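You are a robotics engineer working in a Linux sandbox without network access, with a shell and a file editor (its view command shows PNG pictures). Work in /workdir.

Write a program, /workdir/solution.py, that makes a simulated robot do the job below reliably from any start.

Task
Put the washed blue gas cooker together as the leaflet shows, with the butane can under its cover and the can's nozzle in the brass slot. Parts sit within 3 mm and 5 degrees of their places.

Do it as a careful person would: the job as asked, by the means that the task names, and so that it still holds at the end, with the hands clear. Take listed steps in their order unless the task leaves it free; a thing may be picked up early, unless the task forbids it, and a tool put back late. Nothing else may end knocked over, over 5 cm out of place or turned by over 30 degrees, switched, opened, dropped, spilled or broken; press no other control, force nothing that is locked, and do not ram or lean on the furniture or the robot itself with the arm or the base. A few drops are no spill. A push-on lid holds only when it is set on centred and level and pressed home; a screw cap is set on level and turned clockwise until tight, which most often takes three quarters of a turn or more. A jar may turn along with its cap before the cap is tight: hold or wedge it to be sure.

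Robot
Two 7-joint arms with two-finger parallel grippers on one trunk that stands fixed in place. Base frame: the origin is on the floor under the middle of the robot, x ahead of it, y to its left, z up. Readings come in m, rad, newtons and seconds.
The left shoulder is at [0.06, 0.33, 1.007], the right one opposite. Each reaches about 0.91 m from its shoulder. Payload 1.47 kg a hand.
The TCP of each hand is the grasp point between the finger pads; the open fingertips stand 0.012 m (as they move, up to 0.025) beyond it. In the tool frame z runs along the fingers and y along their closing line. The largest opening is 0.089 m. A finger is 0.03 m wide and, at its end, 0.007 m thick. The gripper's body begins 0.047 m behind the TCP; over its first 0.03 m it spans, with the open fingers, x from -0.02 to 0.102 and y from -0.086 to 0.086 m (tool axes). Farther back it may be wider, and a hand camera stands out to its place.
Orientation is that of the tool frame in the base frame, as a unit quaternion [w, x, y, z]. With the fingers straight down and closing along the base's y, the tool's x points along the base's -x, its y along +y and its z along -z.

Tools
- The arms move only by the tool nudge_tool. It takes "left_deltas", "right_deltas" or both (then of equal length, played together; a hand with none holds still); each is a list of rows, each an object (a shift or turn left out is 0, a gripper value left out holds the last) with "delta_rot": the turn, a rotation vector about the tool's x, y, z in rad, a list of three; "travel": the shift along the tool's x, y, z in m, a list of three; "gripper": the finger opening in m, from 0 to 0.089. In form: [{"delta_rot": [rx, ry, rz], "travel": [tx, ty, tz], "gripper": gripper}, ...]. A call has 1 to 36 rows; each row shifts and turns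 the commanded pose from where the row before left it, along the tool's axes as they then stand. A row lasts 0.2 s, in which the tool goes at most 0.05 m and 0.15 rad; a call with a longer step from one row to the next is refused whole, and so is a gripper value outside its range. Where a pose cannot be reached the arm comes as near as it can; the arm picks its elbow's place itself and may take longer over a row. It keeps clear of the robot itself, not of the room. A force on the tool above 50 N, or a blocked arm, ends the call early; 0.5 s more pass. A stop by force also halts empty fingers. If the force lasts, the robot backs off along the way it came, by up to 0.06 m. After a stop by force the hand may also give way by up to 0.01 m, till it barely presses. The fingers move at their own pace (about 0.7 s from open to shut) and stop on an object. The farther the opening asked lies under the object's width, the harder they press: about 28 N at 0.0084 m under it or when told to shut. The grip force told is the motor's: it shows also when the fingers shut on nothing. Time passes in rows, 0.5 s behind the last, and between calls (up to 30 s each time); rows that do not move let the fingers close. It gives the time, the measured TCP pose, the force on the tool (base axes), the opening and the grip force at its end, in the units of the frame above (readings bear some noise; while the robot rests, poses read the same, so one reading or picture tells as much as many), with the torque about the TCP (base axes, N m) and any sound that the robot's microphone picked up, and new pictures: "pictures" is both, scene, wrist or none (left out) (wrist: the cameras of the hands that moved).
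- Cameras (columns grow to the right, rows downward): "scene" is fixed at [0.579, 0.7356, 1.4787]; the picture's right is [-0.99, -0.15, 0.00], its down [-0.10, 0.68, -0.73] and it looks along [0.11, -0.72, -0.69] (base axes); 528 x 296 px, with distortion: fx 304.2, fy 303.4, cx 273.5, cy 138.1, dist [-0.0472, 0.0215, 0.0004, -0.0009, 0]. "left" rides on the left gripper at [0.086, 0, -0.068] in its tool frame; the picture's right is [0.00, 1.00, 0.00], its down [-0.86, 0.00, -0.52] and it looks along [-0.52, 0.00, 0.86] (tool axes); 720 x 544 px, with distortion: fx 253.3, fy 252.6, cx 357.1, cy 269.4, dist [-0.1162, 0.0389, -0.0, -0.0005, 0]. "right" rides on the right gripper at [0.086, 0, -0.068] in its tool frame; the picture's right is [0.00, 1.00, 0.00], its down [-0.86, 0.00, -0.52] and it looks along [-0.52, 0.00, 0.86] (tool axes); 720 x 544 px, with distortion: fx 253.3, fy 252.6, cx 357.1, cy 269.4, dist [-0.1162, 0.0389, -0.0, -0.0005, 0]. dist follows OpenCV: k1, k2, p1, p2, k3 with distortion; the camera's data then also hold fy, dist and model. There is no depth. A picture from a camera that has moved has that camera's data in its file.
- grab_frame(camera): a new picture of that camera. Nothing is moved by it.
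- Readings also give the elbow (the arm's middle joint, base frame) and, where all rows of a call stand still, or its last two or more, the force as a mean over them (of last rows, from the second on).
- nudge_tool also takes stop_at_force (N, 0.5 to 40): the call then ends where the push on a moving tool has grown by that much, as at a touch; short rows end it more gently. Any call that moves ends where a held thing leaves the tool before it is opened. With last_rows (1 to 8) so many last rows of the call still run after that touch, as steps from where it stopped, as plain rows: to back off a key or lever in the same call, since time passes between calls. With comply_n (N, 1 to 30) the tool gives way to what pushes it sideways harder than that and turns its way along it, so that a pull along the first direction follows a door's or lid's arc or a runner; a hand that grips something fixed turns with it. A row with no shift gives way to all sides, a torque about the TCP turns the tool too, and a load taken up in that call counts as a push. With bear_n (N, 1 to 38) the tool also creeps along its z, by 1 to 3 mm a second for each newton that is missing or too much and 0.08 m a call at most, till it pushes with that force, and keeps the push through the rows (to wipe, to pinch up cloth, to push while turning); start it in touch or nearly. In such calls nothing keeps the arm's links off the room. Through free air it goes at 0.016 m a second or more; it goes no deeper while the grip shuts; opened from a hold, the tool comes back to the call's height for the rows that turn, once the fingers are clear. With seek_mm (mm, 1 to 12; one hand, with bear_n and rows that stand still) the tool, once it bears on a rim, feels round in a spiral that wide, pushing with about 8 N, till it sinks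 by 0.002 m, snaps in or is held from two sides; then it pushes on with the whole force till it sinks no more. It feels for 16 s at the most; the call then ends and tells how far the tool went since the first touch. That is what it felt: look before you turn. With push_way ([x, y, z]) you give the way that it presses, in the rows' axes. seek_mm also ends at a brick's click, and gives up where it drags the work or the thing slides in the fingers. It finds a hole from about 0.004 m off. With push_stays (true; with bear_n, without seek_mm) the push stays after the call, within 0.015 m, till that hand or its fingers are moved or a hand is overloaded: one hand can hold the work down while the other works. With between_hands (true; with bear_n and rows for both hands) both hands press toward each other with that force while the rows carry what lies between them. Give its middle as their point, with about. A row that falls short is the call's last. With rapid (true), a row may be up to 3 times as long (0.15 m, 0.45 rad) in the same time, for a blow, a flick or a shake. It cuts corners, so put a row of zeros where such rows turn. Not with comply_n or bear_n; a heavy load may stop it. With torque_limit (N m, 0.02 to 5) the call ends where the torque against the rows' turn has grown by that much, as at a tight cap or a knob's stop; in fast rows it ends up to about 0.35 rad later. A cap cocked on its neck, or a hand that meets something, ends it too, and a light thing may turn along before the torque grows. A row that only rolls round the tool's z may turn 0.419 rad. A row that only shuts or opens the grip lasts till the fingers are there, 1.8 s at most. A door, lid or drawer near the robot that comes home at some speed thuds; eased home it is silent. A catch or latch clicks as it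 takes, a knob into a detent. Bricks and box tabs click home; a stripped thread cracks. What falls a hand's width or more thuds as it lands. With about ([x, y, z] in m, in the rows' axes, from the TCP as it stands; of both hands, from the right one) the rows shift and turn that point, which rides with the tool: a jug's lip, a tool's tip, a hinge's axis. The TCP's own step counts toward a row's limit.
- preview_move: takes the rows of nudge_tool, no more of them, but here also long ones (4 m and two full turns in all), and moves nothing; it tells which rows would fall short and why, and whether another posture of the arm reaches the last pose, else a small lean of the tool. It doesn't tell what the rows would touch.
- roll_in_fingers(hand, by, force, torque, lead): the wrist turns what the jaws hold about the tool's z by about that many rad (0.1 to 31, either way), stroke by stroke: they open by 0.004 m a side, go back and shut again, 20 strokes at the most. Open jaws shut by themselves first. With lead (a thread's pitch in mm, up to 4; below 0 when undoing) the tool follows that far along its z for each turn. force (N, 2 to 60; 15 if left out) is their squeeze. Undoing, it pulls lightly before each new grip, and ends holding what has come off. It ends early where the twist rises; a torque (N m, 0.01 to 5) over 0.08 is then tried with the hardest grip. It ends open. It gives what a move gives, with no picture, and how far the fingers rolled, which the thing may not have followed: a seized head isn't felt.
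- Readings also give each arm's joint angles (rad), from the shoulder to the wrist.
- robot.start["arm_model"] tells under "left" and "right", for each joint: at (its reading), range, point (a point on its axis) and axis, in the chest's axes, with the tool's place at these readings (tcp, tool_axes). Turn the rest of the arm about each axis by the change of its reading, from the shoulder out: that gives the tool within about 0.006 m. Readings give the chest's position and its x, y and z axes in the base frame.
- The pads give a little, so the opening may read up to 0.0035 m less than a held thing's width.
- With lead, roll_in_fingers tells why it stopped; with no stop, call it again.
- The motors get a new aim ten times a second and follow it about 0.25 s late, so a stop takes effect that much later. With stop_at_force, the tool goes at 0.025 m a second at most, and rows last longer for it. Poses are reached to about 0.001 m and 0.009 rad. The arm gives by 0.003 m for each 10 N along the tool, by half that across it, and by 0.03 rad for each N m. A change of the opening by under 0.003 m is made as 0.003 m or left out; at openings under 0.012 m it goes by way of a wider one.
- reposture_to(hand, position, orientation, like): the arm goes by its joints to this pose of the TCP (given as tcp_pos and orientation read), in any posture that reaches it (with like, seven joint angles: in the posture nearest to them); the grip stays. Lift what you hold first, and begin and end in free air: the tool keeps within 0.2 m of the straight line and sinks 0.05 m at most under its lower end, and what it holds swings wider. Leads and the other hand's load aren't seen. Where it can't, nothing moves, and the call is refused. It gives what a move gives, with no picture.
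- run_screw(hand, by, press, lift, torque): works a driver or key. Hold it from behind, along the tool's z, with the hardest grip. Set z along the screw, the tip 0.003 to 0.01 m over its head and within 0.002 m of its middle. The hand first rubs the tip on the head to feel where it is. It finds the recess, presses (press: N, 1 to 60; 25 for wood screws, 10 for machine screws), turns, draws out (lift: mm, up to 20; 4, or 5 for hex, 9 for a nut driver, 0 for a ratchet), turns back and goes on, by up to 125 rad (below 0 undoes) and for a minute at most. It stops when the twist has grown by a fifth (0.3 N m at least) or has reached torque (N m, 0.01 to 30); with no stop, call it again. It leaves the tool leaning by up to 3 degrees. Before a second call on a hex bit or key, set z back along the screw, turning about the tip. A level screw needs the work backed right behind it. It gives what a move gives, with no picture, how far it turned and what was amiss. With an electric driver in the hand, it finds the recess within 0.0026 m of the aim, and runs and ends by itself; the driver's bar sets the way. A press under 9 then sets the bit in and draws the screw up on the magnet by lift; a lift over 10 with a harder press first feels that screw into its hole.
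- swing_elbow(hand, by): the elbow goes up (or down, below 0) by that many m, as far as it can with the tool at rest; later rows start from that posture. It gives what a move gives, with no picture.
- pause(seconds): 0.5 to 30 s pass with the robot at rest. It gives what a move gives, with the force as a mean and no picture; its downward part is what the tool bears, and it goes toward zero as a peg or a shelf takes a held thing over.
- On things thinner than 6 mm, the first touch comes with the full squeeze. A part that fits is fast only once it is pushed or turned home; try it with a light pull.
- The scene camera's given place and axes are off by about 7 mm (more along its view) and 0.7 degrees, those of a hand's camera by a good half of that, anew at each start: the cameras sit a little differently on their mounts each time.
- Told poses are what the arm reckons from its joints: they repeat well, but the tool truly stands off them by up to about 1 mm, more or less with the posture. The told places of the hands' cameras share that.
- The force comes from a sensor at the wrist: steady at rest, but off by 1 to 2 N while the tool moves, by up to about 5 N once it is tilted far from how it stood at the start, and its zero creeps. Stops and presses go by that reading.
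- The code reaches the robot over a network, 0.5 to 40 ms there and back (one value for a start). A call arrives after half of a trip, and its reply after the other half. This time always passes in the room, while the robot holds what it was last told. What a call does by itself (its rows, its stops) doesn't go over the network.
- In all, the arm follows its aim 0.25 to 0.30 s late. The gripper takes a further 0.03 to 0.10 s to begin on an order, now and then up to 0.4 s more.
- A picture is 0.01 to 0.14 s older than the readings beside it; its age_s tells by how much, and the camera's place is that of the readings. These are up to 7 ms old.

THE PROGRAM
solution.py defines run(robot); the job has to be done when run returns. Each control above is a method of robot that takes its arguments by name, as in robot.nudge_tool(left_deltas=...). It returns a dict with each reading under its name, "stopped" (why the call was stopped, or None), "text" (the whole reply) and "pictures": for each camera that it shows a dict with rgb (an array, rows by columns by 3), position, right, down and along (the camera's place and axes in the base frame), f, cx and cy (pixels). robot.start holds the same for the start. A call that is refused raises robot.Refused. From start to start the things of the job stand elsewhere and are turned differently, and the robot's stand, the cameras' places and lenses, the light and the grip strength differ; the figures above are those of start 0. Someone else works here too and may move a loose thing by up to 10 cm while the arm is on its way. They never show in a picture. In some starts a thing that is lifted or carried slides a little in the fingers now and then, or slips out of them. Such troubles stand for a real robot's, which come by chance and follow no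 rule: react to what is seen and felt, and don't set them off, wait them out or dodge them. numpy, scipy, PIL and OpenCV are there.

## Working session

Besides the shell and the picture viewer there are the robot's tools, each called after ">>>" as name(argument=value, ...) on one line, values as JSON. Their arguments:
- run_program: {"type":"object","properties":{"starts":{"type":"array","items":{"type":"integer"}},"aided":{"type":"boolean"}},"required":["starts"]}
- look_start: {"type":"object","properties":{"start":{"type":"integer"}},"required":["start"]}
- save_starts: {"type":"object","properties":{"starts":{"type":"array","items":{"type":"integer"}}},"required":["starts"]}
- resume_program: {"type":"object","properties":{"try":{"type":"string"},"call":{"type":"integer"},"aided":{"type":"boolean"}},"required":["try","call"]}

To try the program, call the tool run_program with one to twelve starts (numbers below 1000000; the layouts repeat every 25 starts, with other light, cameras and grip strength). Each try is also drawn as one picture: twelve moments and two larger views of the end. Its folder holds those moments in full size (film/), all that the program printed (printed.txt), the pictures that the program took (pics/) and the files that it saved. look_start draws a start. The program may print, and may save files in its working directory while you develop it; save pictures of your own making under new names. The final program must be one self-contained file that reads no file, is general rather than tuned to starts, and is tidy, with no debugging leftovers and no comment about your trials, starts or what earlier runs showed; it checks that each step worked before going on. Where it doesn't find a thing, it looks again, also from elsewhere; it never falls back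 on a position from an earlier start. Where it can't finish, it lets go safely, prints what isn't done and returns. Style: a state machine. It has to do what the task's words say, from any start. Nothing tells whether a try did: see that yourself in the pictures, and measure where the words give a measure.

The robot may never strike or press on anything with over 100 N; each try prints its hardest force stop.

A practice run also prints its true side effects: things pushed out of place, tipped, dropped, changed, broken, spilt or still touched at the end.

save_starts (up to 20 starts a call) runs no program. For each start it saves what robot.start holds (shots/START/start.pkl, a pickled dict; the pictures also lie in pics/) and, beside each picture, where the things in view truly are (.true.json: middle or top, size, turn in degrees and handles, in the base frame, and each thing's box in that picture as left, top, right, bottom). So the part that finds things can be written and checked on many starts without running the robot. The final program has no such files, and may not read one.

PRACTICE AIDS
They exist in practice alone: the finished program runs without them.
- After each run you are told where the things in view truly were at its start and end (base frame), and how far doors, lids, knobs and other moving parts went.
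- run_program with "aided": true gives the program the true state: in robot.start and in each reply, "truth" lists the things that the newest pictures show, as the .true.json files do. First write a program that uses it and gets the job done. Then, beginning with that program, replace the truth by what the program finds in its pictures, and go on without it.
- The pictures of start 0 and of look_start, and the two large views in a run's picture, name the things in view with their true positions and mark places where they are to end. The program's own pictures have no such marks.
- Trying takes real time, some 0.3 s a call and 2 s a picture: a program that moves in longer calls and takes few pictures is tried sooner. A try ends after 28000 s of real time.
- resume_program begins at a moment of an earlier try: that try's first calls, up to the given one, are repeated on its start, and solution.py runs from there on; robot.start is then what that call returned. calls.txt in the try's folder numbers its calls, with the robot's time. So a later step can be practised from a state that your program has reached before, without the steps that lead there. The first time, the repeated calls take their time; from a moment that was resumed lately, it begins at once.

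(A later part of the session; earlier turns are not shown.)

```bash
cd /workdir && cat src/e_fit.py src/f_find.py
```

```text
# ------------------------------------------------------------------------------------------ edge fitting


def ramp(value, low, high):
    return np.clip((value - low) / (high - low), 0, 1)


def told_camera(picture):
    u, _, v = np.linalg.svd(np.array([picture["right"], picture["down"], picture["along"]]).T)
    return pose(picture["position"], u @ v)


class View:
    """One picture of a hand camera, with its colour classes and the pose of the hand that took it."""

    def __init__(self, picture, opening, lens):
        self.lens, self.hand = lens, hand_shape(round(opening, 4))
        self.tool = told_camera(picture) @ inverse(NOMINAL_MOUNT)
        self.focal = np.array([picture["f"], picture.get("fy", picture["f"])])
        self.centre = np.array([picture["cx"], picture["cy"]])
        self.dist = np.array(picture.get("dist", np.zeros(5)), float)
        self.size = np.array(picture["rgb"].shape[1::-1])
        self.image = cv2.GaussianBlur(np.asarray(picture["rgb"], np.float32), (0, 0), 0.7)
        self.classes = self.classify()
        self.grains = {}

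    def classify(self):
        """How well each pixel suits each colour class, after evening out the picture's colour cast."""
        image = cv2.GaussianBlur(self.image, (0, 0), 0.7) + 4
        few = image[::4, ::4].reshape(-1, 3)
        white = np.ones(3)
        for limit in (0.3, 0.16, 0.1):
            even = few / white
            grey = few[(np.ptp(even, axis=1) < limit * even.max(1)) & (few.min(1) > 70) & (few.max(1) < 245)]
            if len(grey) > 200:
                white = np.median(grey / grey.mean(1, keepdims=True), 0)
        r, g, b = np.moveaxis(image / white.astype(np.float32), 2, 0)
        top, least = np.maximum(np.maximum(r, g), b), np.minimum(np.minimum(r, g), b)
        light = top / np.percentile(few.max(1), 85)
        warm, tint = (r - b) / (r + b), 1 - least / top
        classes = np.ones((7, *r.shape), np.float32)
        classes[BLUE] = ramp(-warm, 0.1, 0.2) * ramp(b / g, 1.0, 1.1) * ramp(b - r, 8, 16)
        classes[BRASS] = ramp(warm, 0.36, 0.5) * ramp(r / g, 1.08, 1.2)
        classes[BLACK] = ramp(-light, -0.85, -0.55) * ramp(least - top, -34, -18)
        classes[SILVER] = ramp(-tint, -0.3, -0.18) * ramp(light, 0.25, 0.4)
        classes[GREEN] = ramp(g / r, 1.2, 1.4) * ramp(g / b, 1.1, 1.25) * ramp(g - r, 10, 20)
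        classes[YELLOW] = ramp(warm, 0.03, 0.1) * (1 - classes[BRASS]) * ramp(g / b, 1.05, 1.15) * ramp(light, 0.25, 0.4)
        return classes

    def grain(self, blur):
        """The picture's edge directions, as doubled angles so that they can be blurred."""
        if not self.grains:
            dx, dy = (cv2.Sobel(self.image, cv2.CV_32F, *order, scale=1 / 8) for order in ((1, 0), (0, 1)))
            xx, yy, xy = (dx * dx).sum(2), (dy * dy).sum(2), (dx * dy).sum(2)
            energy = xx + yy + 1e-6
            contrast = np.maximum(np.sqrt(energy) / (self.image.max(2) + 60) - 0.008, 0)
            self.grains[0] = np.dstack([xx - yy, 2 * xy]) * (contrast / (contrast + 0.03) / energy)[..., None]
        if blur not in self.grains:
            self.grains[blur] = cv2.GaussianBlur(self.grains[0], (0, 0), blur)
        return self.grains[blur]

    def unmasked(self):
        """One where the picture shows the room, nought where it shows the hand."""
        grid = np.stack(np.meshgrid(*(np.arange(3.5, n, 8) for n in self.size)), -1)
        matrix = np.array([[self.focal[0], 0, self.centre[0]], [0, self.focal[1], self.centre[1]], [0, 0, 1]])
        rays = cv2.undistortPoints(grid.reshape(-1, 1, 2), matrix, self.dist)[:, 0]
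        points = apply(self.lens.mount, 0.25 * unit(np.c_[rays, np.ones(len(rays))]))
        hidden = self.hand.hides(points, self.lens.mount[:3, 3]).reshape(grid.shape[:2])
        return cv2.resize(1 - cv2.dilate(hidden.astype(np.float32), np.ones((2, 2))), tuple(map(int, self.size)))

    def shows(self, pixels):
        return self.read(self.unmasked, pixels) * self.within(pixels, 2)

    def evidence(self, shape, T, shifts, blur, rough=False):
        """For each shift of the shape: how much of its outline lies on like edges, and how much of it is in view.
        A rough answer also counts edges that the shape itself hides."""
        eye = apply(inverse(T), self.camera[:3, 3])
        rows, points, out, outline = visible_edges(shape.edges, eye)
        few = np.arange(0, len(rows), 1 + len(rows) // (120 if rough else 240))
        if not rough:
            few = few[~shape.hides(points[few] + out[few] * outline[few, None] * 0.4 * MM, eye)]
        if not len(few):
            return np.zeros((2, len(shifts)))
        M = inverse(self.camera) @ T
        local = apply(M, points[few])
        u, v = unit(self.pixels(local + rows[few, ALONG] @ M[:3, :3].T * 0.2 * MM) - self.pixels(local)).T
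        pixels = self.pixels((local + (shifts @ self.camera[:3, :3])[:, None]).astype(np.float32))
        weight = np.where(outline[few], 1, 0.5) * (self.within(pixels) if shape is self.hand else self.shows(pixels))
        match = (self.read(self.grain(blur), pixels) * np.c_[v * v - u * u, -2 * u * v]).sum(2)
        return np.array([(match * weight).sum(1), weight.sum(1)])

    @property
    def camera(self):
        return self.tool @ self.lens.mount

    def pixels(self, local):
        """Where points given in the camera's frame show."""
        depth = np.maximum(local[..., 2], 1e-3)
        x, y = np.clip(local[..., 0] / depth, -3, 3), np.clip(local[..., 1] / depth, -3, 3)
        k1, k2, p1, p2, k3 = self.dist.tolist()
        r2 = x * x + y * y
        scale = 1 + r2 * (k1 + r2 * (k2 + r2 * k3))
        bent = np.stack([x * scale + 2 * p1 * x * y + p2 * (r2 + 2 * x * x),
                         y * scale + p1 * (r2 + 2 * y * y) + 2 * p2 * x * y], -1)
        return bent * self.focal.astype(x.dtype) + self.centre.astype(x.dtype)

    def project(self, points):
        return self.pixels(apply(inverse(self.camera), points))

    def scale(self, point):
        """Pixels to the metre at a point."""
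        return self.focal[0] / np.linalg.norm(point - self.camera[:3, 3])

    def within(self, pixels, border=6):
        return ((pixels > border) & (pixels < self.size - border)).all(-1)

    @staticmethod
    def read(image, pixels):
        flat = pixels.reshape(-1, pixels.shape[-2], 2).astype(np.float32)
        values = [cv2.remap(image, flat[k:k + 30000], None, cv2.INTER_LINEAR, borderMode=cv2.BORDER_REPLICATE)
                  for k in range(0, len(flat), 30000)]
        return np.concatenate(values).reshape(*pixels.shape[:-1], *image.shape[2:])


class Lens:
    """Where a hand's camera truly sits on the tool."""

    def __init__(self):
        self.mount = NOMINAL_MOUNT.copy()


class Trace:
    """The visible edge samples of one shape in one view, and the picture's edges nearest to them."""

    STEP = 0.5

    def __init__(self, view, shape, T, others=()):
        self.view = view
        eye = view.camera[:3, 3]
        rows, points, out, outline = visible_edges(shape.edges, apply(inverse(T), eye))
        world = apply(T, points)
        keep = view.within(view.project(world))
        probe = world + out @ T[:3, :3].T * np.where(outline, 0.4 * MM, 0)[:, None]
        blockers = [(shape, T), *others] + ([] if shape is view.hand else [(view.hand, view.tool)])
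        for other, place in blockers:
            back, live = inverse(place), np.flatnonzero(keep)
            keep[live[other.hides(apply(back, probe[live]), apply(back, eye))]] = False
        self.points, self.out, self.along = points[keep], out[keep], rows[keep, ALONG]
        self.outline, self.colour = outline[keep], rows[keep, COLOUR].astype(int)

    def place(self, T):
        """The samples in the camera's frame, their pixels, and the outward normals in the picture."""
        view = self.view
        M = inverse(view.camera) @ T
        local = apply(M, self.points)
        pixels = view.pixels(local)
        along = unit(view.pixels(local + self.along @ M[:3, :3].T * 0.2 * MM) - pixels)
        normals = along[:, ::-1] * [1, -1]
        outward = view.pixels(local + self.out @ M[:3, :3].T * 0.2 * MM) - pixels
        return local, pixels, normals * np.where((normals * outward).sum(1) < 0, -1, 1)[:, None]

    def search(self, T, span):
        """Looks across each sample, up to span pixels far, for an edge with the right colour inside it."""
        view = self.view
        _, pixels, normals = self.place(T)
        offsets = np.arange(-span - 1, span + 1.01, self.STEP)
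        line = pixels[:, None] + normals[:, None] * offsets[:, None]
        along = normals[:, None, ::-1] * [1, -1]
        profile = sum(view.read(view.image, line + along * k) for k in (-1.5, 0, 1.5)) / 3
        slope = np.linalg.norm(profile[:, 2:] - profile[:, :-2], axis=2) / (profile[:, 1:-1].max(2) + 60)
        suits = np.ones_like(slope)
        for colour in set(self.colour[self.outline]) - {ANY, SILVER}:
            mine = self.outline & (self.colour == colour)
            inside = view.read(view.classes[colour], line[mine, 1:-1] - normals[mine, None] * 1.8)
            suits[mine] = 0.25 + 0.75 * inside
        before, here, after = slope[:, :-2], slope[:, 1:-1], slope[:, 2:]
        merit = np.where((here >= before) & (here > after), np.sqrt(here) * suits[:, 1:-1], 0)
        merit *= np.exp(-0.5 * (offsets[2:-2] / (0.6 * span)) ** 2)
        rows, best = np.arange(len(pixels)), merit.argmax(1)
        a, b, c = before[rows, best], here[rows, best], after[rows, best]
        offset = offsets[2:-2][best] + self.STEP * np.clip(0.5 * (a - c) / np.minimum(a - 2 * b + c, -1e-9), -1, 1)
        self.strength = ramp(b, 0.015, 0.07) * suits[:, 1:-1][rows, best] * (merit[rows, best] > 0)
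        self.targets, self.normals, self.offset = pixels + normals * offset[:, None], normals, offset

    def equations(self, T, scale):
        """Weights and misses in pixels, and their slopes for moving the shape and for moving the camera."""
        view = self.view
        camera = view.camera
        local = apply(inverse(camera) @ T, self.points)
        pixels = view.pixels(local)
        miss = ((pixels - self.targets) * self.normals).sum(1)
        slope = np.stack([((view.pixels(local + e * 1e-5) - pixels) * self.normals).sum(1) for e in np.eye(3)], 1) / 1e-5
        weight = self.strength * np.where(self.outline, 1, 0.5) / (1 + (miss / scale) ** 2) ** 2
        world = slope @ camera[:3, :3].T
        by_shape = np.hstack([world, np.cross(self.points @ T[:3, :3].T, world)])
        return weight, miss, by_shape, -np.hstack([slope, np.cross(local, slope)])

    def agreement(self):
        """The weighted count of samples that lie on an edge of the picture, and the count of all."""
        weight = np.where(self.outline, 1, 0.5)
        return (weight * ramp(self.strength, 0.1, 0.6) * ramp(-np.abs(self.offset), -1.5, -0.7)).sum(), weight.sum()


def nudged(T, step):
    """The pose after a small shift and a small turn about its own origin, both along the base's axes."""
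    return pose(T[:3, 3] + step[:3], rot(step[3:]) @ T[:3, :3])


def offset_from(T, reference):
    return np.r_[T[:3, 3] - reference[:3, 3], rotvec(T[:3, :3] @ reference[:3, :3].T)]


class Fit:
    """A pose found in pictures, the share of the model's edges that bear it out, and how many were in view."""

    def __init__(self, T, score, seen):
        self.pose, self.score, self.seen = T, score, seen
        self.merit = score * seen / (seen + 25)
        self.sure = self.merit > 0.35


def fit_pose(shape, T, views, others=(), spans=(8, 5, 3, 2, 2), slack=(0.02, 0.02, 0.02, 0.3, 0.3, 0.3), axes=None):
    """Moves a shape till its edges lie on those in the views.  slack says how far it may stray along the axes."""
    first = T
    turn = np.kron(np.eye(2), np.eye(3) if axes is None else axes)
    prior = turn @ np.diag(1 / np.square(slack)) @ turn.T
    traces = []
    for k, span in enumerate(spans):
        if k % 2 == 0:
            traces = [t for t in (Trace(view, shape, T, others) for view in views) if len(t.points) > 5]
        for trace in traces:
            trace.search(T, span)
        for _ in range(3):
            A, b = prior.copy(), prior @ offset_from(T, first)
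            for trace in traces:
                weight, miss, J, _ = trace.equations(T, max(0.5 * span, 0.8))
                A += J.T @ (J * weight[:, None])
                b += J.T @ (weight * miss)
            T = nudged(T, -np.linalg.solve(A, b))
    for trace in traces:
        trace.search(T, 2)
    good, seen = np.sum([(0, 0)] + [trace.agreement() for trace in traces], 0)
    return Fit(T, good / max(seen, 1), seen)

# ---------------------------------------------------------------------------------------- finding things

WORKTOP = 0.752
CELL = 4 * MM
FLOOR_PLAN = np.stack(np.meshgrid(np.arange(0.24, 1.1, CELL), np.arange(-0.8, 0.8, CELL), indexing="ij"), -1)
ON_THE_FLAT = (0.02, 0.02, 1e-5, 1e-5, 1e-5, 0.3)


def lattice(*spans, step):
    """All shifts up to the spans along x, y and z."""
    return np.array(list(itertools.product(*(np.arange(-int(s / step), int(s / step) + 1) * step for s in spans))))


def plan_view(views, maps, heights, masks=None):
    """The mean of a map of each view over the floor plan at given heights, and how many views show each cell."""
    points = np.dstack([FLOOR_PLAN, np.broadcast_to(heights, FLOOR_PLAN.shape[:2])])
    total, count = 0, 0
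    for k, (view, image) in enumerate(zip(views, maps)):
        local = apply(inverse(view.camera), points).astype(np.float32)
        pixels = view.pixels(local)
        weight = view.shows(pixels) * ramp(local[..., 2], 0.03, 0.05) * (view.read(masks[k], pixels) if masks else 1)
        total, count = total + view.read(image, pixels) * weight, count + weight
    return (total / np.maximum(count, 0.5)).astype(np.float32), count


def disc_mean(image, radius):
    n = int(radius / CELL) + 1
    kernel = (np.hypot(*np.mgrid[-n:n + 1, -n:n + 1]) * CELL <= radius).astype(np.float32)
    return cv2.filter2D(image, -1, kernel / kernel.sum())


def peaks(score, count, apart):
    score, found = score.copy(), []
    while len(found) < count and score.max() > 0:
        found.append(FLOOR_PLAN.reshape(-1, 2)[score.argmax()])
        score[np.linalg.norm(FLOOR_PLAN - found[-1], axis=2) < apart] = 0
    return found


def roundness(view):
    """How strongly edges of all directions meet near each pixel."""
    size = np.linalg.norm(view.grain(1), axis=2)
    return cv2.GaussianBlur(size, (0, 0), 9) - np.linalg.norm(view.grain(9), axis=2)


def lowest(thing, T):
    return apply(T, thing.shape.skin)[:, 2].min()


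def tilt(T):
    return angle_between(T[:3, 2], Z)


def attitudes(thing, toppled):
    """The rotations in which a thing may lie: as it is put out, or also after a fall."""
    if thing.round:
        tilts = (15, 30, 45, 60) if thing.shape.reach < 0.05 else ()
        tilts += (90, 120, 150) if toppled else ()
        leaning = [rot(Z * a * DEG) @ rot(Y * t * DEG) for t in tilts for a in range(0, 360, 30 if t != 90 else 12)]
        return [np.eye(3), *leaning] + [rot(X * math.pi)] * toppled
    sides = [np.eye(3)] + [rot(axis * a * DEG) for axis, a in ((X, 90), (Y, 90), (X, 180)) if toppled]
    return [rot(Z * a) @ R for k, R in enumerate(sides)
            for a in np.arange(0, 2 * math.pi if k else thing.period, 7.5 * DEG)]


def upright_axes(thing, T):
    """A round thing's pose, turned about its own axis so that its x axis climbs most steeply."""
    if not thing.round or tilt(T) < DEG:
        return T
    up = T[2, :3]
    return T @ turn_z(math.atan2(up[1], up[0]))


def nearest_views(views, point, count):
    """The views that show a point, nearest first."""
    showing = [view for view in views if apply(inverse(view.camera), point)[2] > 0.03
               and view.shows(view.project(point[None, None]))[0, 0] > 0.5]
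    return sorted(showing, key=lambda view: np.linalg.norm(view.camera[:3, 3] - point))[:count]


def best_starts(shape, guesses, shifts, views, blur, count, rough=False):
    """The guessed poses, each at its best shift, that lie best on the edges in the views."""
    rated = []
    for T in guesses:
        match, weight = sum(view.evidence(shape, T, shifts, blur, rough) for view in views)
        score = match / np.sqrt(weight + 20)
        rated.append((score.max(), shifted(T, shifts[score.argmax()])))
    return sorted(rated, key=lambda item: -item[0])[:count]


def align_lens(lens, views):
    """Finds the fingers in a camera's pictures, which tells roughly where the camera sits."""
    for span, step, blur in ((12 * MM, 2 * MM, 3), (2 * MM, 0.5 * MM, 1.5)):
        shifts = lattice(span, span, span, step=step)
        match = sum(view.evidence(view.hand, view.tool, shifts @ view.tool[:3, :3].T, blur)[0] for view in views)
        lens.mount = shifted(lens.mount, -shifts[match.argmax()])


def calibrate(world, views):
    """Refines the cameras' mounts and the poses of all known things together."""
    lenses, things = list({view.lens: None for view in views}), [t for t in world.poses if t is not BOARD]
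    slots = {item: slice(6 * k, 6 * k + 6) for k, item in enumerate(lenses + things)}
    for span in (5, 3, 2, 2):
        A = np.diag(np.tile(1 / np.square([5 * MM] * 3 + [0.1] * 3), len(slots)))
        b = np.zeros(len(A))
        for lens in lenses:
            firmness = 1 / np.square([6 * MM] * 3 + [0.5 * DEG] * 3)
            A[slots[lens], slots[lens]] += np.diag(firmness)
            b[slots[lens]] += firmness * offset_from(inverse(NOMINAL_MOUNT) @ lens.mount, np.eye(4))
        for view, thing in itertools.product(views, [None] + things):
            shape, T = (view.hand, view.tool) if thing is None else (thing.shape, world.poses[thing])
            trace = Trace(view, shape, T, [] if thing is None else world.others(thing))
            if len(trace.points) > 10:
                trace.search(T, span)
                weight, miss, by_shape, by_camera = trace.equations(T, max(0.5 * span, 0.8))
                J = np.zeros((len(miss), len(A)))
                J[:, slots[view.lens]] = by_camera
                if thing is not None:
                    J[:, slots[thing]] = by_shape
                A += J.T @ (J * weight[:, None])
                b += J.T @ (weight * miss)
        step = -np.linalg.solve(A, b)
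        for lens in lenses:
            lens.mount = lens.mount @ nudged(np.eye(4), step[slots[lens]])
        for thing in things:
            world.poses[thing] = nudged(world.poses[thing], step[slots[thing]])


def find_board(views):
    """The board's pose, x pointing away from the robot, or None."""
    yellow, count = plan_view(views, [view.classes[YELLOW] for view in views], WORKTOP)
    inner = cv2.blur(yellow, (int(0.32 / CELL), int(0.88 / CELL))[::-1])
    centre = FLOOR_PLAN.reshape(-1, 2)[inner.argmax()]
    guesses = [pose([*centre, WORKTOP], rot(Z * a * DEG)) for a in np.arange(-12, 12.1, 1.5)]
    starts = best_starts(BOARD.shape, guesses, lattice(0.06, 0.12, 0, step=6 * MM), views, 3, 2)
    best = max((fit_pose(BOARD.shape, T, views, slack=ON_THE_FLAT) for _, T in starts), key=lambda fit: fit.score)
    return best.pose if best.score > 0.25 and inner.max() > 0.15 else None


def uncovered(view, things):
    """One where none of the given shapes at their poses can show."""
    mask = np.ones(view.size[::-1], np.float32)
    for shape, T in things:
        local = apply(inverse(view.camera) @ T, shape.skin)
        if local[:, 2].min() > 0.02:
            hull = cv2.convexHull(view.pixels(local).astype(np.int32))
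            cv2.polylines(cv2.fillConvexPoly(mask, hull, 0), [hull], True, 0, 9)
    return mask


def spots_for(thing, world, views):
    """Places on the floor plan where the views show something like the thing."""
    radius, height = thing.blob_radius, world.ground(FLOOR_PLAN) + thing.blob_at[2]
    masks = [uncovered(view, world.others(thing, BODY, SUPPORT, PAN, *world.seated)) for view in views]
    colour, count = plan_view(views, [view.classes[thing.colour] for view in views], height, masks)
    free = world.on_table(FLOOR_PLAN) & ~world.covered(FLOOR_PLAN, thing) & (count > 0.5)
    if thing.colour == BLACK:
        free &= cv2.dilate(cv2.morphologyEx(colour, cv2.MORPH_OPEN, np.ones((20, 20))), np.ones((3, 3))) < 0.5
    known = free.astype(np.float32)
    inner, wider = (disc_mean(colour * known, r) / np.maximum(disc_mean(known, r), 0.6) for r in (radius, 1.4 * radius))
    spots = peaks((inner - 0.9 * wider - 0.01) * known, 3, 1.3 * radius)
    if thing.colour in (SILVER, BLACK):
        busy = plan_view(views, [roundness(view) for view in views], height, masks)[0]
        spots += [spot for spot in peaks(disc_mean(busy * known, 0.8 * radius) * known, 5, 1.5 * radius)
                  if all(np.linalg.norm(spot - other) > 0.3 * radius for other in spots)]
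    return spots


def settle_fit(thing, world, T, views):
    """Fits the thing freely, and again lying flat if it seems to.  None if no thing could rest like that."""
    others = world.others(thing)
    fit = fit_pose(thing.shape, T, views, others, slack=(0.02, 0.02, 0.004, 0.15, 0.15, 0.3))
    T = fit.pose
    level = world.ground(apply(T, thing.shape.middle)[:2])
    if tilt(T) < 8 * DEG and abs(T[2, 3] - level) < 8 * MM and thing is not BODY:
        flat = pose([*T[:2, 3], level], rot(swing(T[:3, 2], Z)) @ T[:3, :3])
        flat = fit_pose(thing.shape, flat, views, others, (4, 2, 2), ON_THE_FLAT)
        if flat.score > fit.score - 0.05:
            fit = flat
    fit.pose = upright_axes(thing, fit.pose)
    return fit if world.could_rest(thing, fit.pose) else None


def resting_poses(thing, world, spot, toppled):
    """The poses in which the thing could lie at a spot of the floor plan, the plain upright ones first."""
    ground, poses = float(world.ground(spot)), []
    at_edge = world.over(BOARD, BOARD.shape.solids[0], spot, 0.04) > world.over(BOARD, BOARD.shape.solids[0], spot, -0.04)
    for R in attitudes(thing, toppled):
        T = pose([*(spot - (R @ thing.blob_at)[:2]), 0], R)
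        levels = (world.table + BOARD_THICKNESS, world.table) if at_edge and thing is not BODY else (ground,)
        poses += [shifted(T, Z * (level - lowest(thing, T))) for level in levels]
    return poses


def find(thing, world, views, toppled=False, spots=None):
    """Searches the views for a thing, at the given spots or wherever it may lie.  Returns the best fit, or None."""
    shape = thing.shape
    span, step = (48 * MM, 6 * MM) if shape.reach > 0.09 else (16 * MM, 4 * MM)
    shifts, leads = lattice(span, span, 0, step=step), []
    for spot in spots_for(thing, world, views) if spots is None else spots:
        near = nearest_views(views, np.r_[spot, world.ground(spot) + thing.blob_at[2]], 4)
        if near:
            blur = round(float(np.clip(0.6 * step * near[0].scale(np.r_[spot, world.table]), 1.5, 5)))
            guesses = resting_poses(thing, world, spot, toppled)
            starts = best_starts(shape, guesses, shifts, near[:3], blur, 12, rough=True)
            plain = best_starts(shape, guesses[:1], shifts, near[:3], blur, 1, rough=True)
            leads.append((starts[0][0], near, blur, [T for _, T in plain + starts]))
    fits = []
    for _, near, blur, starts in sorted(leads, key=lambda lead: -lead[0])[:3]:
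        close = lattice(step, step, step / 2, step=step / 2)
        starts = starts[:1] + [T for _, T in best_starts(shape, starts[1:], close, near, max(blur - 1, 1), 3)]
        fits += [fit for fit in (settle_fit(thing, world, T, near) for T in starts) if fit and fit.sure]
        if any(fit.merit > 0.6 for fit in fits):
            break
    return max(fits, key=lambda fit: fit.merit, default=None)
```

```bash
cd /workdir && cat src/g_plan.py src/h_arm.py dev/lib.py dev/rec.py dev/s1.py dev/data.py dev/sub.py
```

```text
# ---------------------------------------------------------------------------------------------- planning

STANDOFF = 70 * MM
HOVER = 14 * MM
Obstacle = collections.namedtuple("Obstacle", "shape pose margin worry")
Transfer = collections.namedtuple("Transfer", "cost hand grip pick spot")


class World:
    """Where the things are, and which parts sit on the cooker."""

    def __init__(self, poses=(), seated=()):
        self.poses, self.seated = dict(poses), list(seated)

    def seat(self, part):
        return self.poses[BODY] @ part.seat

    def move_body(self, T):
        change = T @ inverse(self.poses[BODY])
        for thing in (BODY, *self.seated):
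            self.poses[thing] = change @ self.poses[thing]

    def with_part(self, part, T, seated=False):
        """A copy of the world in which the part lies elsewhere."""
        return World({**self.poses, part: T}, self.seated + [part] * seated)

    @property
    def table(self):
        return self.poses[BOARD][2, 3] - BOARD_THICKNESS

    def over(self, thing, solid, spots, margin=0.0):
        """Which spots of the floor plan lie within the outline of a level box of the thing."""
        T = self.poses[thing] @ solid.frame
        return (np.abs((spots - T[:2, 3]) @ T[:2, :2]) < solid.half[:2] + margin).all(-1)

    def on_table(self, spots):
        """Which spots lie on the board or on the table close round it, but not at the leaflet."""
        x, y = np.moveaxis((spots - self.poses[BOARD][:2, 3]) @ self.poses[BOARD][:2, :2], -1, 0)
        return (x > -0.23) & (x < np.where(np.abs(y) < 0.33, 0.18, 0.28)) & (np.abs(y) < 0.58)

    def ground(self, spots):
        """The height of what a thing would lie on at each spot: the table, the board or the cooker's deck."""
        height = self.table + BOARD_THICKNESS * self.over(BOARD, BOARD.shape.solids[0], spots)
        if BODY in self.poses:
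            height = np.where(self.over(BODY, BODY.shape.solids[0], spots), self.poses[BODY][2, 3] + DECK * MM, height)
        return height

    def covered(self, spots, but):
        """Which spots lie under a loose part."""
        taken = np.zeros(spots.shape[:-1], bool)
        for thing, T in self.poses.items():
            if thing not in (but, BOARD, BODY, *self.seated):
                corners = apply(T, thing.shape.skin)[:, :2].astype(np.float32)
                centre, size, angle = cv2.minAreaRect(corners * 1000)
                local = (spots - np.multiply(centre, MM)) @ rot(Z * angle * DEG)[:2, :2] / (np.add(size, 12) * MM / 2)
                taken |= np.linalg.norm(local, ord=2 if thing.round and tilt(T) < 1 else np.inf, axis=-1) < 1
        return taken

    def could_rest(self, thing, T):
        """Whether the thing, at this pose, touches something and is sunk into nothing."""
        spheres = part_balls(thing, T)
        return -7 * MM < room([o for o in self.obstacles(thing) if o.shape is not LEAFLET], spheres[None]).min() < 6 * MM

    def others(self, *things):
        """The shapes and poses that may hide the given things."""
        return [(t.shape, T) for t, T in self.poses.items() if t not in things and t is not BOARD]

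    def obstacles(self, *without):
        board = self.poses[BOARD]
        found = [Obstacle(BOARD.shape, board, MM, 0), Obstacle(TABLE, board, MM, 0), Obstacle(LEAFLET, board, 5 * MM, 2)]
        for thing, T in self.poses.items():
            if thing is not BOARD and thing not in without:
                fixed = thing is BODY or thing in self.seated
                found.append(Obstacle(thing.shape, T, 0.2 * MM if fixed else 2.5 * MM, 0.5 if fixed else 2))
        return found


def room(obstacles, spheres, far=0.03):
    """For each set of balls (sets by balls by x, y, z, radius), the room left to each obstacle."""
    points, radii = spheres[..., :3].reshape(-1, 3), spheres[..., 3].ravel()
    least = np.full((len(spheres), len(obstacles)), far)
    for k, (shape, T, _, _) in enumerate(obstacles):
        local = apply(inverse(T), points)
        near = np.flatnonzero((np.abs(local - shape.middle) - (shape.high - shape.low) / 2).max(1) < far + radii)
        if len(near):
            np.minimum.at(least[:, k], near // spheres.shape[1], shape.distance(local[near]) - radii[near])
    return least


def carried(poses, spheres):
    """The balls as they stand at each of the poses."""
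    points = np.einsum("nij,pj->npi", poses[:, :3, :3], spheres[:, :3]) + poses[:, None, :3, 3]
    return np.concatenate([points, np.broadcast_to(spheres[:, 3:], (*points.shape[:2], 1))], 2)


def part_balls(part, held):
    """Points all over a held part, in the tool's frame."""
    points = apply(held, part.shape.skin[::2])
    return np.c_[points, np.zeros(len(points))]


def crowding(obstacles, spheres):
    """A cost for each set of balls: infinite where they touch something, nought where they have room."""
    spare = room(obstacles, spheres) - [o.margin for o in obstacles]
    cost = (np.clip(1 - spare / (10 * MM), 0, 1) ** 2 * [o.worry for o in obstacles]).sum(1)
    return np.where((spare < 0).any(1), np.inf, cost)


def moved(poses, shifts):
    poses = np.array(poses)
    poses[:, :3, 3] += shifts
    return poses


class Planner:
    """Chooses hands, grips and paths that are in reach and keep the hand off everything."""

    def __init__(self, chains):
        self.chains = chains

    def effort(self, hand, tools, obstacles):
        """The strain of each tool pose; infinite where it is out of reach or the forearm would hit something."""
        chain = self.chains[hand]
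        cost = np.full(len(tools), np.inf)
        near = np.flatnonzero(np.linalg.norm(tools[:, :3, 3] - 0.2 * tools[:, :3, 2] - chain.shoulder, axis=1) < 0.76)
        if len(near):
            q, cost[near] = chain.postures(tools[near])
            joints = chain.forward(q)[3]
            forearm = joints[:, 3, None] + (joints[:, 5] - joints[:, 3])[:, None] * np.linspace(0, 1, 5)[:, None]
            cost[near] += crowding(obstacles, np.concatenate([forearm, np.full((len(q), 5, 1), 0.07)], 2))
        return cost

    def strokes(self, hand, tools, shifts, openings, obstacles):
        """The cost of each straight stroke from a tool pose by its shift.  The fingers go from the first of their
        two openings to the second before the stroke."""
        cost = np.zeros(len(tools))
        for end in (0, 1):
            live = np.flatnonzero(np.isfinite(cost))
            cost[live] += self.effort(hand, moved(tools[live], shifts[live] * end), obstacles) / 2
        worst = np.zeros(len(tools))
        for pair in {tuple(row) for row in openings}:
            for opening, share in ((pair[0], 0), (pair[1], 0), (pair[1], 0.25), (pair[1], 0.6), (pair[1], 1)):
                live = np.flatnonzero(np.isfinite(cost + worst) & (openings == pair).all(1))
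                if len(live):
                    spheres = carried(moved(tools[live], shifts[live] * share), hand_balls(opening))
                    worst[live] = np.maximum(worst[live], crowding(obstacles, spheres))
        return cost + worst

    def picks(self, world, hand, part, grips):
        """Tool poses and costs, grips by turns, for taking the part where it lies."""
        T = world.poses[part]
        tools = np.array([T @ part.turns @ grip.tool for grip in grips])
        openings = np.repeat([(grip.width, grip.wide) for grip in grips], len(part.turns), 0)
        flat = tools.reshape(-1, 4, 4)
        cost = self.strokes(hand, flat, -STANDOFF * flat[:, :3, 2], openings, world.obstacles(part))
        live = np.flatnonzero(np.isfinite(cost))
        cost[live] += self.effort(hand, moved(flat[live], 0.04 * Z), world.obstacles(part)) / 4
        return tools, cost.reshape(len(grips), -1)

    def places(self, world, hand, part, grips, spot, holds=None):
        """Tool poses and costs, grips by turns, for putting the part on the spot, or on its seat if that is None."""
        goal = world.seat(part) if spot is None else spot
        tools = np.array([goal @ part.turns @ tool for tool in holds or [grip.tool for grip in grips]])
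        openings = np.repeat([(grip.width, grip.loose) for grip in grips], len(part.turns), 0)
        flat = tools.reshape(-1, 4, 4)
        rise = np.tile(Z * max(part.entry + HOVER, 0.04), (len(flat), 1))
        return tools, self.strokes(hand, flat, rise, openings, world.obstacles(part)).reshape(len(grips), -1)

    def transfer(self, world, part, spot=None, shunned=()):
        """The best way to take the part to the spot, or to its seat, in one go; None if there is none."""
        best = None
        for hand in self.chains:
            grips = part.grips
            tools, taking = self.picks(world, hand, part, grips)
            for earlier in shunned:
                taking += 1.5 * (np.abs(tools[..., :3, :3] - earlier[:3, :3]).max((2, 3)) < 0.5)
            live = np.flatnonzero(np.isfinite(taking.min(1)))
            if len(live):
                putting = self.places(world, hand, part, [grips[k] for k in live], spot)[1].min(1)
                total = taking.min(1)[live] + putting + [grips[k].cost for k in live]
                k = live[total.argmin()]
                if total.min() < (best.cost if best else np.inf):
                    best = Transfer(total.min(), hand, grips[k], tools[k, taking[k].argmin()], spot)
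        return best


def gaze(target, distance, azimuth, lean):
    """The tool pose from which the camera has the target in the clear part of its picture."""
    R = rot(Z * azimuth) @ rot(Y * lean) @ FINGERS_DOWN
    return pose(target - R @ (NOMINAL_MOUNT[:3, 3] + unit([-0.27, 0, 1]) * distance), R)

# ------------------------------------------------------------------------------------------------ motion

FREE_STEP, LOADED_STEP, NEAR_STEP, TOUCH_STEP = 0.04, 0.025, 0.006, 0.0015


def line(start, end, step, turn=0.12):
    """Evenly spaced poses from start (left out) to end."""
    spin = rotvec(end[:3, :3] @ start[:3, :3].T)
    shift = end[:3, 3] - start[:3, 3]
    count = int(max(1, np.ceil(np.linalg.norm(shift) / step - 1e-6), np.ceil(np.linalg.norm(spin) / turn)))
    return [nudged(start, np.r_[shift, spin] * k / count) for k in range(1, count + 1)]


class Arm:
    """One arm.  Its moves are relative, so it keeps track of the pose that it was last told to take."""

    def __init__(self, robot, hand):
        self.robot, self.hand, self.reply = robot, hand, robot.start
        self.aim = self.pose
        self.lens = Lens()

    @property
    def pose(self):
        return told_pose(self.reply, self.hand)

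    @property
    def joints(self):
        return np.array(self.reply[self.hand + "_joint angles"])

    @property
    def opening(self):
        return float(self.reply[self.hand + "_opening"])

    @property
    def force(self):
        return np.array(self.reply.get(self.hand + "_mean force", self.reply[self.hand + "_force"]))

    def rows(self, path):
        steps = [inverse(a) @ b for a, b in zip([self.aim, *path], path)]
        return [{"travel": step[:3, 3].tolist(), "delta_rot": rotvec(step[:3, :3]).tolist()} for step in steps]

    def can_follow(self, path):
        stride = -(-len(path) // 36)
        rows = self.rows(path[::-stride][::-1])
        return not self.robot.preview_move(**{self.hand + "_deltas": rows}).get(self.hand + " hand would fall short")

    def follow(self, path, opening=None, **options):
        """Moves through the poses, a row for each.  Returns why the arm stopped early, or None."""
        for k in range(0, len(path), 36):
            piece = path[k:k + 36]
            rows = self.rows(piece)
            if opening is not None:
                rows[0]["gripper"] = float(np.clip(opening, 0, WIDE_OPEN))
            self.reply = self.robot.nudge_tool(**{self.hand + "_deltas": rows}, **options)
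            distance, angle = gap(self.pose, piece[-1])
            if self.reply["stopped"] or distance > 6 * MM or angle > 3 * DEG:
                self.aim = self.pose
                return self.reply["stopped"] or "fell short"
            self.aim = piece[-1]
        return None

    def move(self, goal, step, **options):
        return self.follow(line(self.aim, goal, step), **options)

    def shift(self, by, step, **options):
        return self.move(shifted(self.aim, by), step, **options)

    def set_fingers(self, opening):
        self.follow([self.aim], opening)
        self.rest()

    def rest(self, **options):
        self.reply = self.robot.nudge_tool(**{self.hand + "_deltas": [{"travel": [0.0, 0.0, 0.0]}] * 2}, **options)

    def reposture(self, goal, joints):
        """Goes by the joints; False where the robot finds no way."""
        x, y, z, w = Rotation.from_matrix(goal[:3, :3]).as_quat()
        try:
            self.reply = self.robot.reposture_to(hand=self.hand, position=goal[:3, 3].tolist(),
                                                 orientation=[w, x, y, z], like=joints.tolist())
        except self.robot.Refused:
            return False
        arrived = not self.reply["stopped"] and gap(self.pose, goal)[0] < 6 * MM
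        self.aim = goal if arrived else self.pose
        return arrived

    def look(self):
        self.rest(pictures="wrist")
        return View(self.reply["pictures"][self.hand], self.opening, self.lens)
import sys,time,os; sys.path.insert(0,'dev')
os.environ.setdefault('OMP_NUM_THREADS','1'); os.environ.setdefault('OPENBLAS_NUM_THREADS','1')
from data import *
for f in sorted(glob.glob('src/*.py')): exec(compile(open(f).read(),f,'exec'))
np.set_printoptions(precision=3,suppress=True,linewidth=170)
exec(open('dev/env.py').read().split("linewidth=170)\n")[1])
KEY={'body':BODY,'pan':PAN,'cup':CUP,'ring':RING,'cap':CAP,'support':SUPPORT,'can':CAN,'cover':COVER,'board':BOARD}
def truth_world(s):
    T={}
    for f in glob.glob(f'shots/{s}/pics/*.true.json'):
        for t in json.load(open(f))['things']: T[t['name']]=t
    W=World()
    for k,th in KEY.items():
        t=T.get(NAMES[k])
        if t is None or k=='board': continue
        W.poses[th]=tpose(k,t)
        if k in('cup','ring','cap') and t['tilt']>5:
            R=rot(Y*-t['tilt']*DEG); W.poses[th]=pose(np.array(t['centre'])-R@Z*t['size'][2]/2,R)
    b=T.get(NAMES['board']); xy=b['centre'][:2] if b else {1:(.71,.09),6:(.66,.04),9:(.66,-.06),17:(.71,-.01)}.get(s,W.poses[BODY][:2,3])
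    W.poses[BOARD]=pose([*xy,0.752])
    return W
def start_of(s): return pickle.load(open(f'shots/{s}/start.pkl','rb'))

# ---- development only: records every reply
import pickle as _pickle
class Recorder:
    def __init__(self, robot):
        self._robot = robot; self.start = robot.start; self.Refused = robot.Refused
        self.log = []; self._keep('start', {}, robot.start)
    def _keep(self, name, kw, r):
        d = {k: v for k, v in r.items() if k not in ('pictures', 'text')}
        d['pictures'] = {c: {k: v for k, v in p.items() if k != 'rgb'} for c, p in r.get('pictures', {}).items()}
        self.log.append((name, kw, d))
    def __getattr__(self, name):
        def call(**kw):
            r = getattr(self._robot, name)(**kw)
            self._keep(name, kw, r)
            return r
        return call
    def save(self):
        _pickle.dump(self.log, open('log.pkl', 'wb'))
def run(robot):
    robot=Recorder(robot)
    try: run2(robot)
    finally: robot.save()
def run2(robot):
    arms={h:Arm(robot,h) for h in ('left','right')}; ch={h:Chain(robot.start,h) for h in arms}
    def go(h,T):
        q,st=ch[h].postures([T]); ok=arms[h].reposture(T,q[0]); print(h,T[:3,3].round(3),st.round(2),ok,arms[h].joints.round(2),(arms[h].pose[:3,3]-T[:3,3]).round(4))
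    park=lambda s: pose([0.33,s*0.47,1.10],rot(Z*(math.pi-s*0.5))@FINGERS_DOWN)
    go('right',park(-1))
    for h,s in (('left',1),('right',-1)):
        for y,az,lean in ((0.36,10,15),(0.02,-60,10),(0.16,50,20)):
            go(h,gaze(np.array([0.62,s*y,0.752]),0.33,(180+s*az)*DEG,lean*DEG)); arms[h].rest(pictures='wrist')
        go(h,park(s))
import pickle,glob,json,os,numpy as np
from PIL import Image
def load_run(d):
    """list of (hand, picture dict, reply, truth dict) for the wrist pictures of a run"""
    f=glob.glob(d+'/**/log.pkl',recursive=True)[0]
    log=pickle.load(open(f,'rb'))
    files={h:sorted(glob.glob(f'{d}/pics/*_{h}.png')) for h in ('left','right','scene')}
    out=[];T={};last=None
    for name,kw,r in log:
        if 'left_tcp_pos' in r: last=r
        for t in r.get('truth') or []: T[t['name']]=t
        for h,p in r['pictures'].items():
            fn=files[h].pop(0)
            if h=='scene': continue
            j=json.load(open(fn[:-3]+'json')); assert np.allclose(j['position'],p['position'],atol=2e-4),fn
            p=dict(p); p['file']=fn
            out.append((h,p,last,dict(T)))
    return out,log
def rgb(p):
    if 'rgb' not in p: p['rgb']=np.array(Image.open(p['file']).convert('RGB'))
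    return p
NAMES={'body':'blue cooker body','pan':'round drip pan','support':'black pan support','cup':'silver burner cup','ring':'brass flame ring','cap':'black burner cap','can':'green butane can','cover':'blue can cover','board':'yellow prep board','leaflet':'gas cooker leaflet'}
def sub(fn,a,b):
    s=open(fn).read(); assert s.count(a)==1,(fn,s.count(a),a); open(fn,'w').write(s.replace(a,b))
def between(fn,a,b,new):
    s=open(fn).read(); i=s.index(a); j=s.index(b,i) if b else len(s); open(fn,'w').write(s[:i]+new+s[j:])
```

```bash
cd /workdir && cat dev/f1.py dev/env.py dev/p1.py dev/par.sh dev/mont.py; ls runs; ls runs/010_start25 runs/010_start25/*; python -c "
import pickle,glob
l=pickle.load(open(glob.glob('runs/010_start25/**/log.pkl',recursive=True)[0],'rb'))
print(l[3][0],{k:v for k,v in l[3][2].items() if k not in ('truth','pictures')})
for t in l[3][2]['truth']: print(t)
print(l[0][2].keys())
"
```

```text
exec(open('dev/lib.py').read())
def views_of(d,upto=None):
    pics,log=load_run(d); L={'left':Lens(),'right':Lens()}
    V=[View(rgb(p),r[h+'_opening'],L[h]) for h,p,r,t in pics[:upto]]
    return V,L,pics[:upto][-1][3]
def err(k,th,T,truth):
    t=truth.get(NAMES[k])
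    if t is None: return '?'
    c=apply(T,th.shape.middle if k!='body' else [0,-0.009,0.0413]); d=(c-t['centre'])/MM
    y=wrap(heading(T)-(t['yaw']+(90 if k=='board' else 0))*DEG,th.period)/DEG if not th.round else 0
    bad='!!' if np.abs(d).max()>3 or abs(y)>2 or abs(tilt(T)/DEG-t['tilt'])>5 else ''
    return f"{bad}{np.abs(d).max():.1f}mm"+(f" y{y:.0f}" if abs(y)>1 else '')+(f" t{tilt(T)/DEG:.0f}/{t['tilt']}" if tilt(T)>DEG or t['tilt'] else '')
if __name__=='__main__':
  for d in sys.argv[1:]:
    t0=time.time(); V,L,truth=views_of(d,8)
    for h in L: align_lens(L[h],[v for v in V if v.lens is L[h]])
    m0={h:(L[h].mount[:3,3]-NOMINAL_MOUNT[:3,3])/MM for h in L}
    W=World(); W.poses[BOARD]=find_board(V); out=[]
    if W.poses[BOARD] is None: print(d,'no board'); continue
    sc={}
    for k in ('body','cover','can','pan','support','ring','cap','cup'):
        t1=time.time(); f=find(KEY[k],W,V)
        if f: W.poses[KEY[k]]=f.pose
        sc[k]=f'{f.merit:.2f}' if f else 'NONE'
        if k=='body' and f: calibrate(W,V)
    calibrate(W,V)
    print(d[-7:],f'{time.time()-t0:.0f}s',end='')
    print('    ',' | '.join(f"{k} {sc.get(k,'')} {err(k,th,W.poses[th],truth) if th in W.poses else '!!'}" for k,th in KEY.items()),flush=True)
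import sys,time; sys.path.insert(0,'dev')
from data import *
for f in ('src/a_geom.py','src/b_kin.py','src/c_shapes.py','dev/pm.py','src/e_fit.py'): exec(compile(open(f).read(),f,'exec'))
np.set_printoptions(precision=2,suppress=True,linewidth=170)
def draw(view,items,centre=None,half=100,out=500,others=()):
    px=[]
    for sh,T in items:
        t=Trace(view,sh,T,others)
        if len(t.points): px.append((t.place(T)[1],t.outline))
    if centre is None:
        allp=np.vstack([p for p,o in px]) if px else np.array([[360,270.]])
        centre=(allp.min(0)+allp.max(0))/2; half=max(np.ptp(allp,axis=0).max()/2+8,20)
    s=out/(2*half); M=np.array([[s,0,(half-centre[0])*s],[0,s,(half-centre[1])*s]])
    im=cv2.warpAffine(np.clip(view.image,0,255).astype(np.uint8),M,(out,out),flags=cv2.INTER_CUBIC)
    for p,o in px:
        for q,oo in zip(p@M[:,:2].T+M[:,2],o): cv2.circle(im,(int(q[0]*16),int(q[1]*16)),20,(255,0,0) if oo else (0,255,0),-1,cv2.LINE_AA,4)
    return im
def sheet(ims,cols,fn='v/a.png'):
    h,w=ims[0].shape[:2]; W=np.zeros((h*((len(ims)+cols-1)//cols),w*cols,3),np.uint8)
    for k,i in enumerate(ims): W[h*(k//cols):h*(k//cols+1),w*(k%cols):w*(k%cols+1)]=i
    Image.fromarray(W).save(fn)
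def tpose(name,t):
    if name=='body': return pose([*t['centre'][:2],t['centre'][2]-0.0413],rot(Z*t['yaw']*DEG))@pose([0,0.009,0])
    return pose([*t['centre'][:2],t['centre'][2]-t['size'][2]/2],rot(Z*t['yaw']*DEG))
exec(open('dev/lib.py').read())
print({p.name:len(p.grips) for p in PARTS})
for s in map(int,sys.argv[1:]):
    st=start_of(s); pl=Planner({h:Chain(st,h) for h in ('left','right')}); W=truth_world(s); out=[];t0=time.time()
    for p in PARTS:
        if p in W.poses:
            tr=pl.transfer(W,p)
            if tr: out.append(f"{p.name[-5:]}:{tr.hand[0]}{tr.cost:.1f}/{angle_between(-tr.pick[:3,2],Z)/DEG:.0f}")
            else:
                pk=[pl.picks(W,h,p,p.grips)[1].min() for h in pl.chains]; pp=[pl.places(W,h,p,p.grips,None)[1].min() for h in pl.chains]
                out.append(f"{p.name[-5:]}:NONE pick{np.round(pk,1)} put{np.round(pp,1)}")
        W=W.with_part(p,W.seat(p),True)
    print(s,round(heading(W.poses[BODY])/DEG),' '.join(out),f'{time.time()-t0:.0f}s',flush=True)
#!/bin/bash
# usage: par.sh script args...   (splits the args over two processes)
s=$1; shift; n=$(( ($#+1)/2 ))
python3 $s "${@:1:$n}" > /tmp/a.txt 2>&1 & python3 $s "${@:$((n+1))}" > /tmp/b.txt 2>&1; wait; cat /tmp/a.txt /tmp/b.txt
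import sys
from PIL import Image
# usage: mont.py out cols scale [crop=l,t,r,b] [rot] files...
a=sys.argv[1:]
out,cols,sc=a[0],int(a[1]),float(a[2]); a=a[3:]
crop=None;rot=False
if a[0].startswith('crop='): crop=[int(v) for v in a[0][5:].split(',')]; a=a[1:]
if a[0]=='rot': rot=True; a=a[1:]
ims=[]
for f in a:
    im=Image.open(f).convert('RGB')
    if crop: im=im.crop(crop)
    if rot: im=im.rotate(180)
    ims.append(im.resize((int(im.width*sc),int(im.height*sc)),Image.LANCZOS))
w=max(i.width for i in ims);h=max(i.height for i in ims)
W=Image.new('RGB',(w*cols,h*((len(ims)+cols-1)//cols)))
for k,i in enumerate(ims): W.paste(i,(w*(k%cols),h*(k//cols)))
W.save(out)
002_start1
004_start21
005_start21
006_start21
007_start3
008_start13
008_start22
009_start1
010_start25
010_start26
010_start27
010_start28
010_start29
010_start30
010_start31
010_start32
010_start33
010_start34
010_start35
010_start36
runs/010_start25/calls.txt
runs/010_start25/film.png
runs/010_start25/log.pkl
runs/010_start25/printed.txt
runs/010_start25/solution.py

runs/010_start25:
calls.txt
film
film.png
log.pkl
pics
printed.txt
solution.py

runs/010_start25/film:
00_0s.png
01_7s.png
02_7s.png
03_12s.png
04_12s.png
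05_20s.png
06_20s.png
07_26s.png
08_26s.png
09_34s.png
10_34s.png
11_34s.png

runs/010_start25/pics:
000_left.json
000_left.png
000_right.json
000_right.png
000_scene.json
000_scene.png
004_left.json
004_left.png
006_left.json
006_left.png
009_left.json
009_left.png
013_right.json
013_right.png
015_right.json
015_right.png
018_right.json
018_right.png
nudge_tool {'stopped': None, 't': 7.5, 'left_tcp_pos': [0.5558, 0.3487, 0.994], 'left_orientation': [-0.011, 0.988, 0.086, 0.129], 'left_force': [0.2, 0.6, -0.7], 'left_mean force': [0.16, 0.48, -0.72], 'left_ft_torque': [-0.08, 0.01, -0.03], 'left_opening': 0.0888, 'left_gripper_force': 0.0, 'left_joint angles': [0.024, -0.108, -0.045, 2.162, -0.059, 0.831, 0.185], 'left_elbow': [0.0809, 0.332, 1.3039], 'right_tcp_pos': [0.3299, -0.4701, 1.0999], 'right_orientation': [-0.001, 0.969, 0.249, -0.001], 'right_force': [-0.1, 0.0, 0.2], 'right_mean force': [0.02, -0.05, 0.13], 'right_ft_torque': [0.01, -0.01, 0.0], 'right_opening': 0.0888, 'right_gripper_force': 0.0, 'right_joint angles': [-0.463, -0.578, -0.01, 2.183, -0.007, 1.539, -0.974], 'right_elbow': [-0.044, -0.2788, 1.281], "left joints allow a turn about the tool's z of": [3.142, -2.793], 'chest position': [-0.0, 0.0001, 1.0068], 'chest axes': [[1.0, 0.0, 0.0], [0.0, 1.0, 0.0], [0.0, 0.0, 1.0]]}
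{'name': 'blue cooker body', 'centre': [0.69, -0.009, 0.793], 'size': [0.26, 0.208, 0.083], 'yaw': -91.0, 'tilt': 0, 'foot_top_z': [0.752, 0.835]}
{'name': 'round drip pan', 'centre': [0.779, 0.223, 0.76], 'size': [0.141, 0.141, 0.016], 'yaw': -91.0, 'tilt': 0, 'foot_top_z': [0.752, 0.768]}
{'name': 'black pan support', 'centre': [0.763, -0.246, 0.78], 'size': [0.131, 0.131, 0.057], 'yaw': -91.0, 'tilt': 0, 'foot_top_z': [0.752, 0.809]}
{'name': 'silver burner cup', 'centre': [0.53, 0.054, 0.76], 'size': [0.052, 0.052, 0.024], 'yaw': 78.0, 'tilt': 35, 'foot_top_z': [0.732, 0.788]}
{'name': 'brass flame ring', 'centre': [0.729, 0.388, 0.76], 'size': [0.054, 0.054, 0.017], 'yaw': 160.0, 'tilt': 0, 'foot_top_z': [0.752, 0.769]}
{'name': 'black burner cap', 'centre': [0.644, 0.36, 0.759], 'size': [0.056, 0.056, 0.014], 'yaw': 81.0, 'tilt': 0, 'foot_top_z': [0.752, 0.766]}
{'name': 'green butane can', 'centre': [0.631, -0.209, 0.82], 'size': [0.056, 0.056, 0.137], 'yaw': 39.0, 'tilt': 0, 'foot_top_z': [0.752, 0.889]}
{'name': 'blue can cover', 'centre': [0.633, -0.368, 0.794], 'size': [0.076, 0.164, 0.084], 'yaw': 84.0, 'tilt': 0, 'foot_top_z': [0.752, 0.836]}
dict_keys(['stopped', 't', 'left_tcp_pos', 'left_orientation', 'left_force', 'left_ft_torque', 'left_opening', 'left_gripper_force', 'left_joint angles', 'left_elbow', 'right_tcp_pos', 'right_orientation', 'right_force', 'right_ft_torque', 'right_opening', 'right_gripper_force', 'right_joint angles', 'right_elbow', 'chest position', 'chest axes', 'truth', 'arm_model', 'pictures'])
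```

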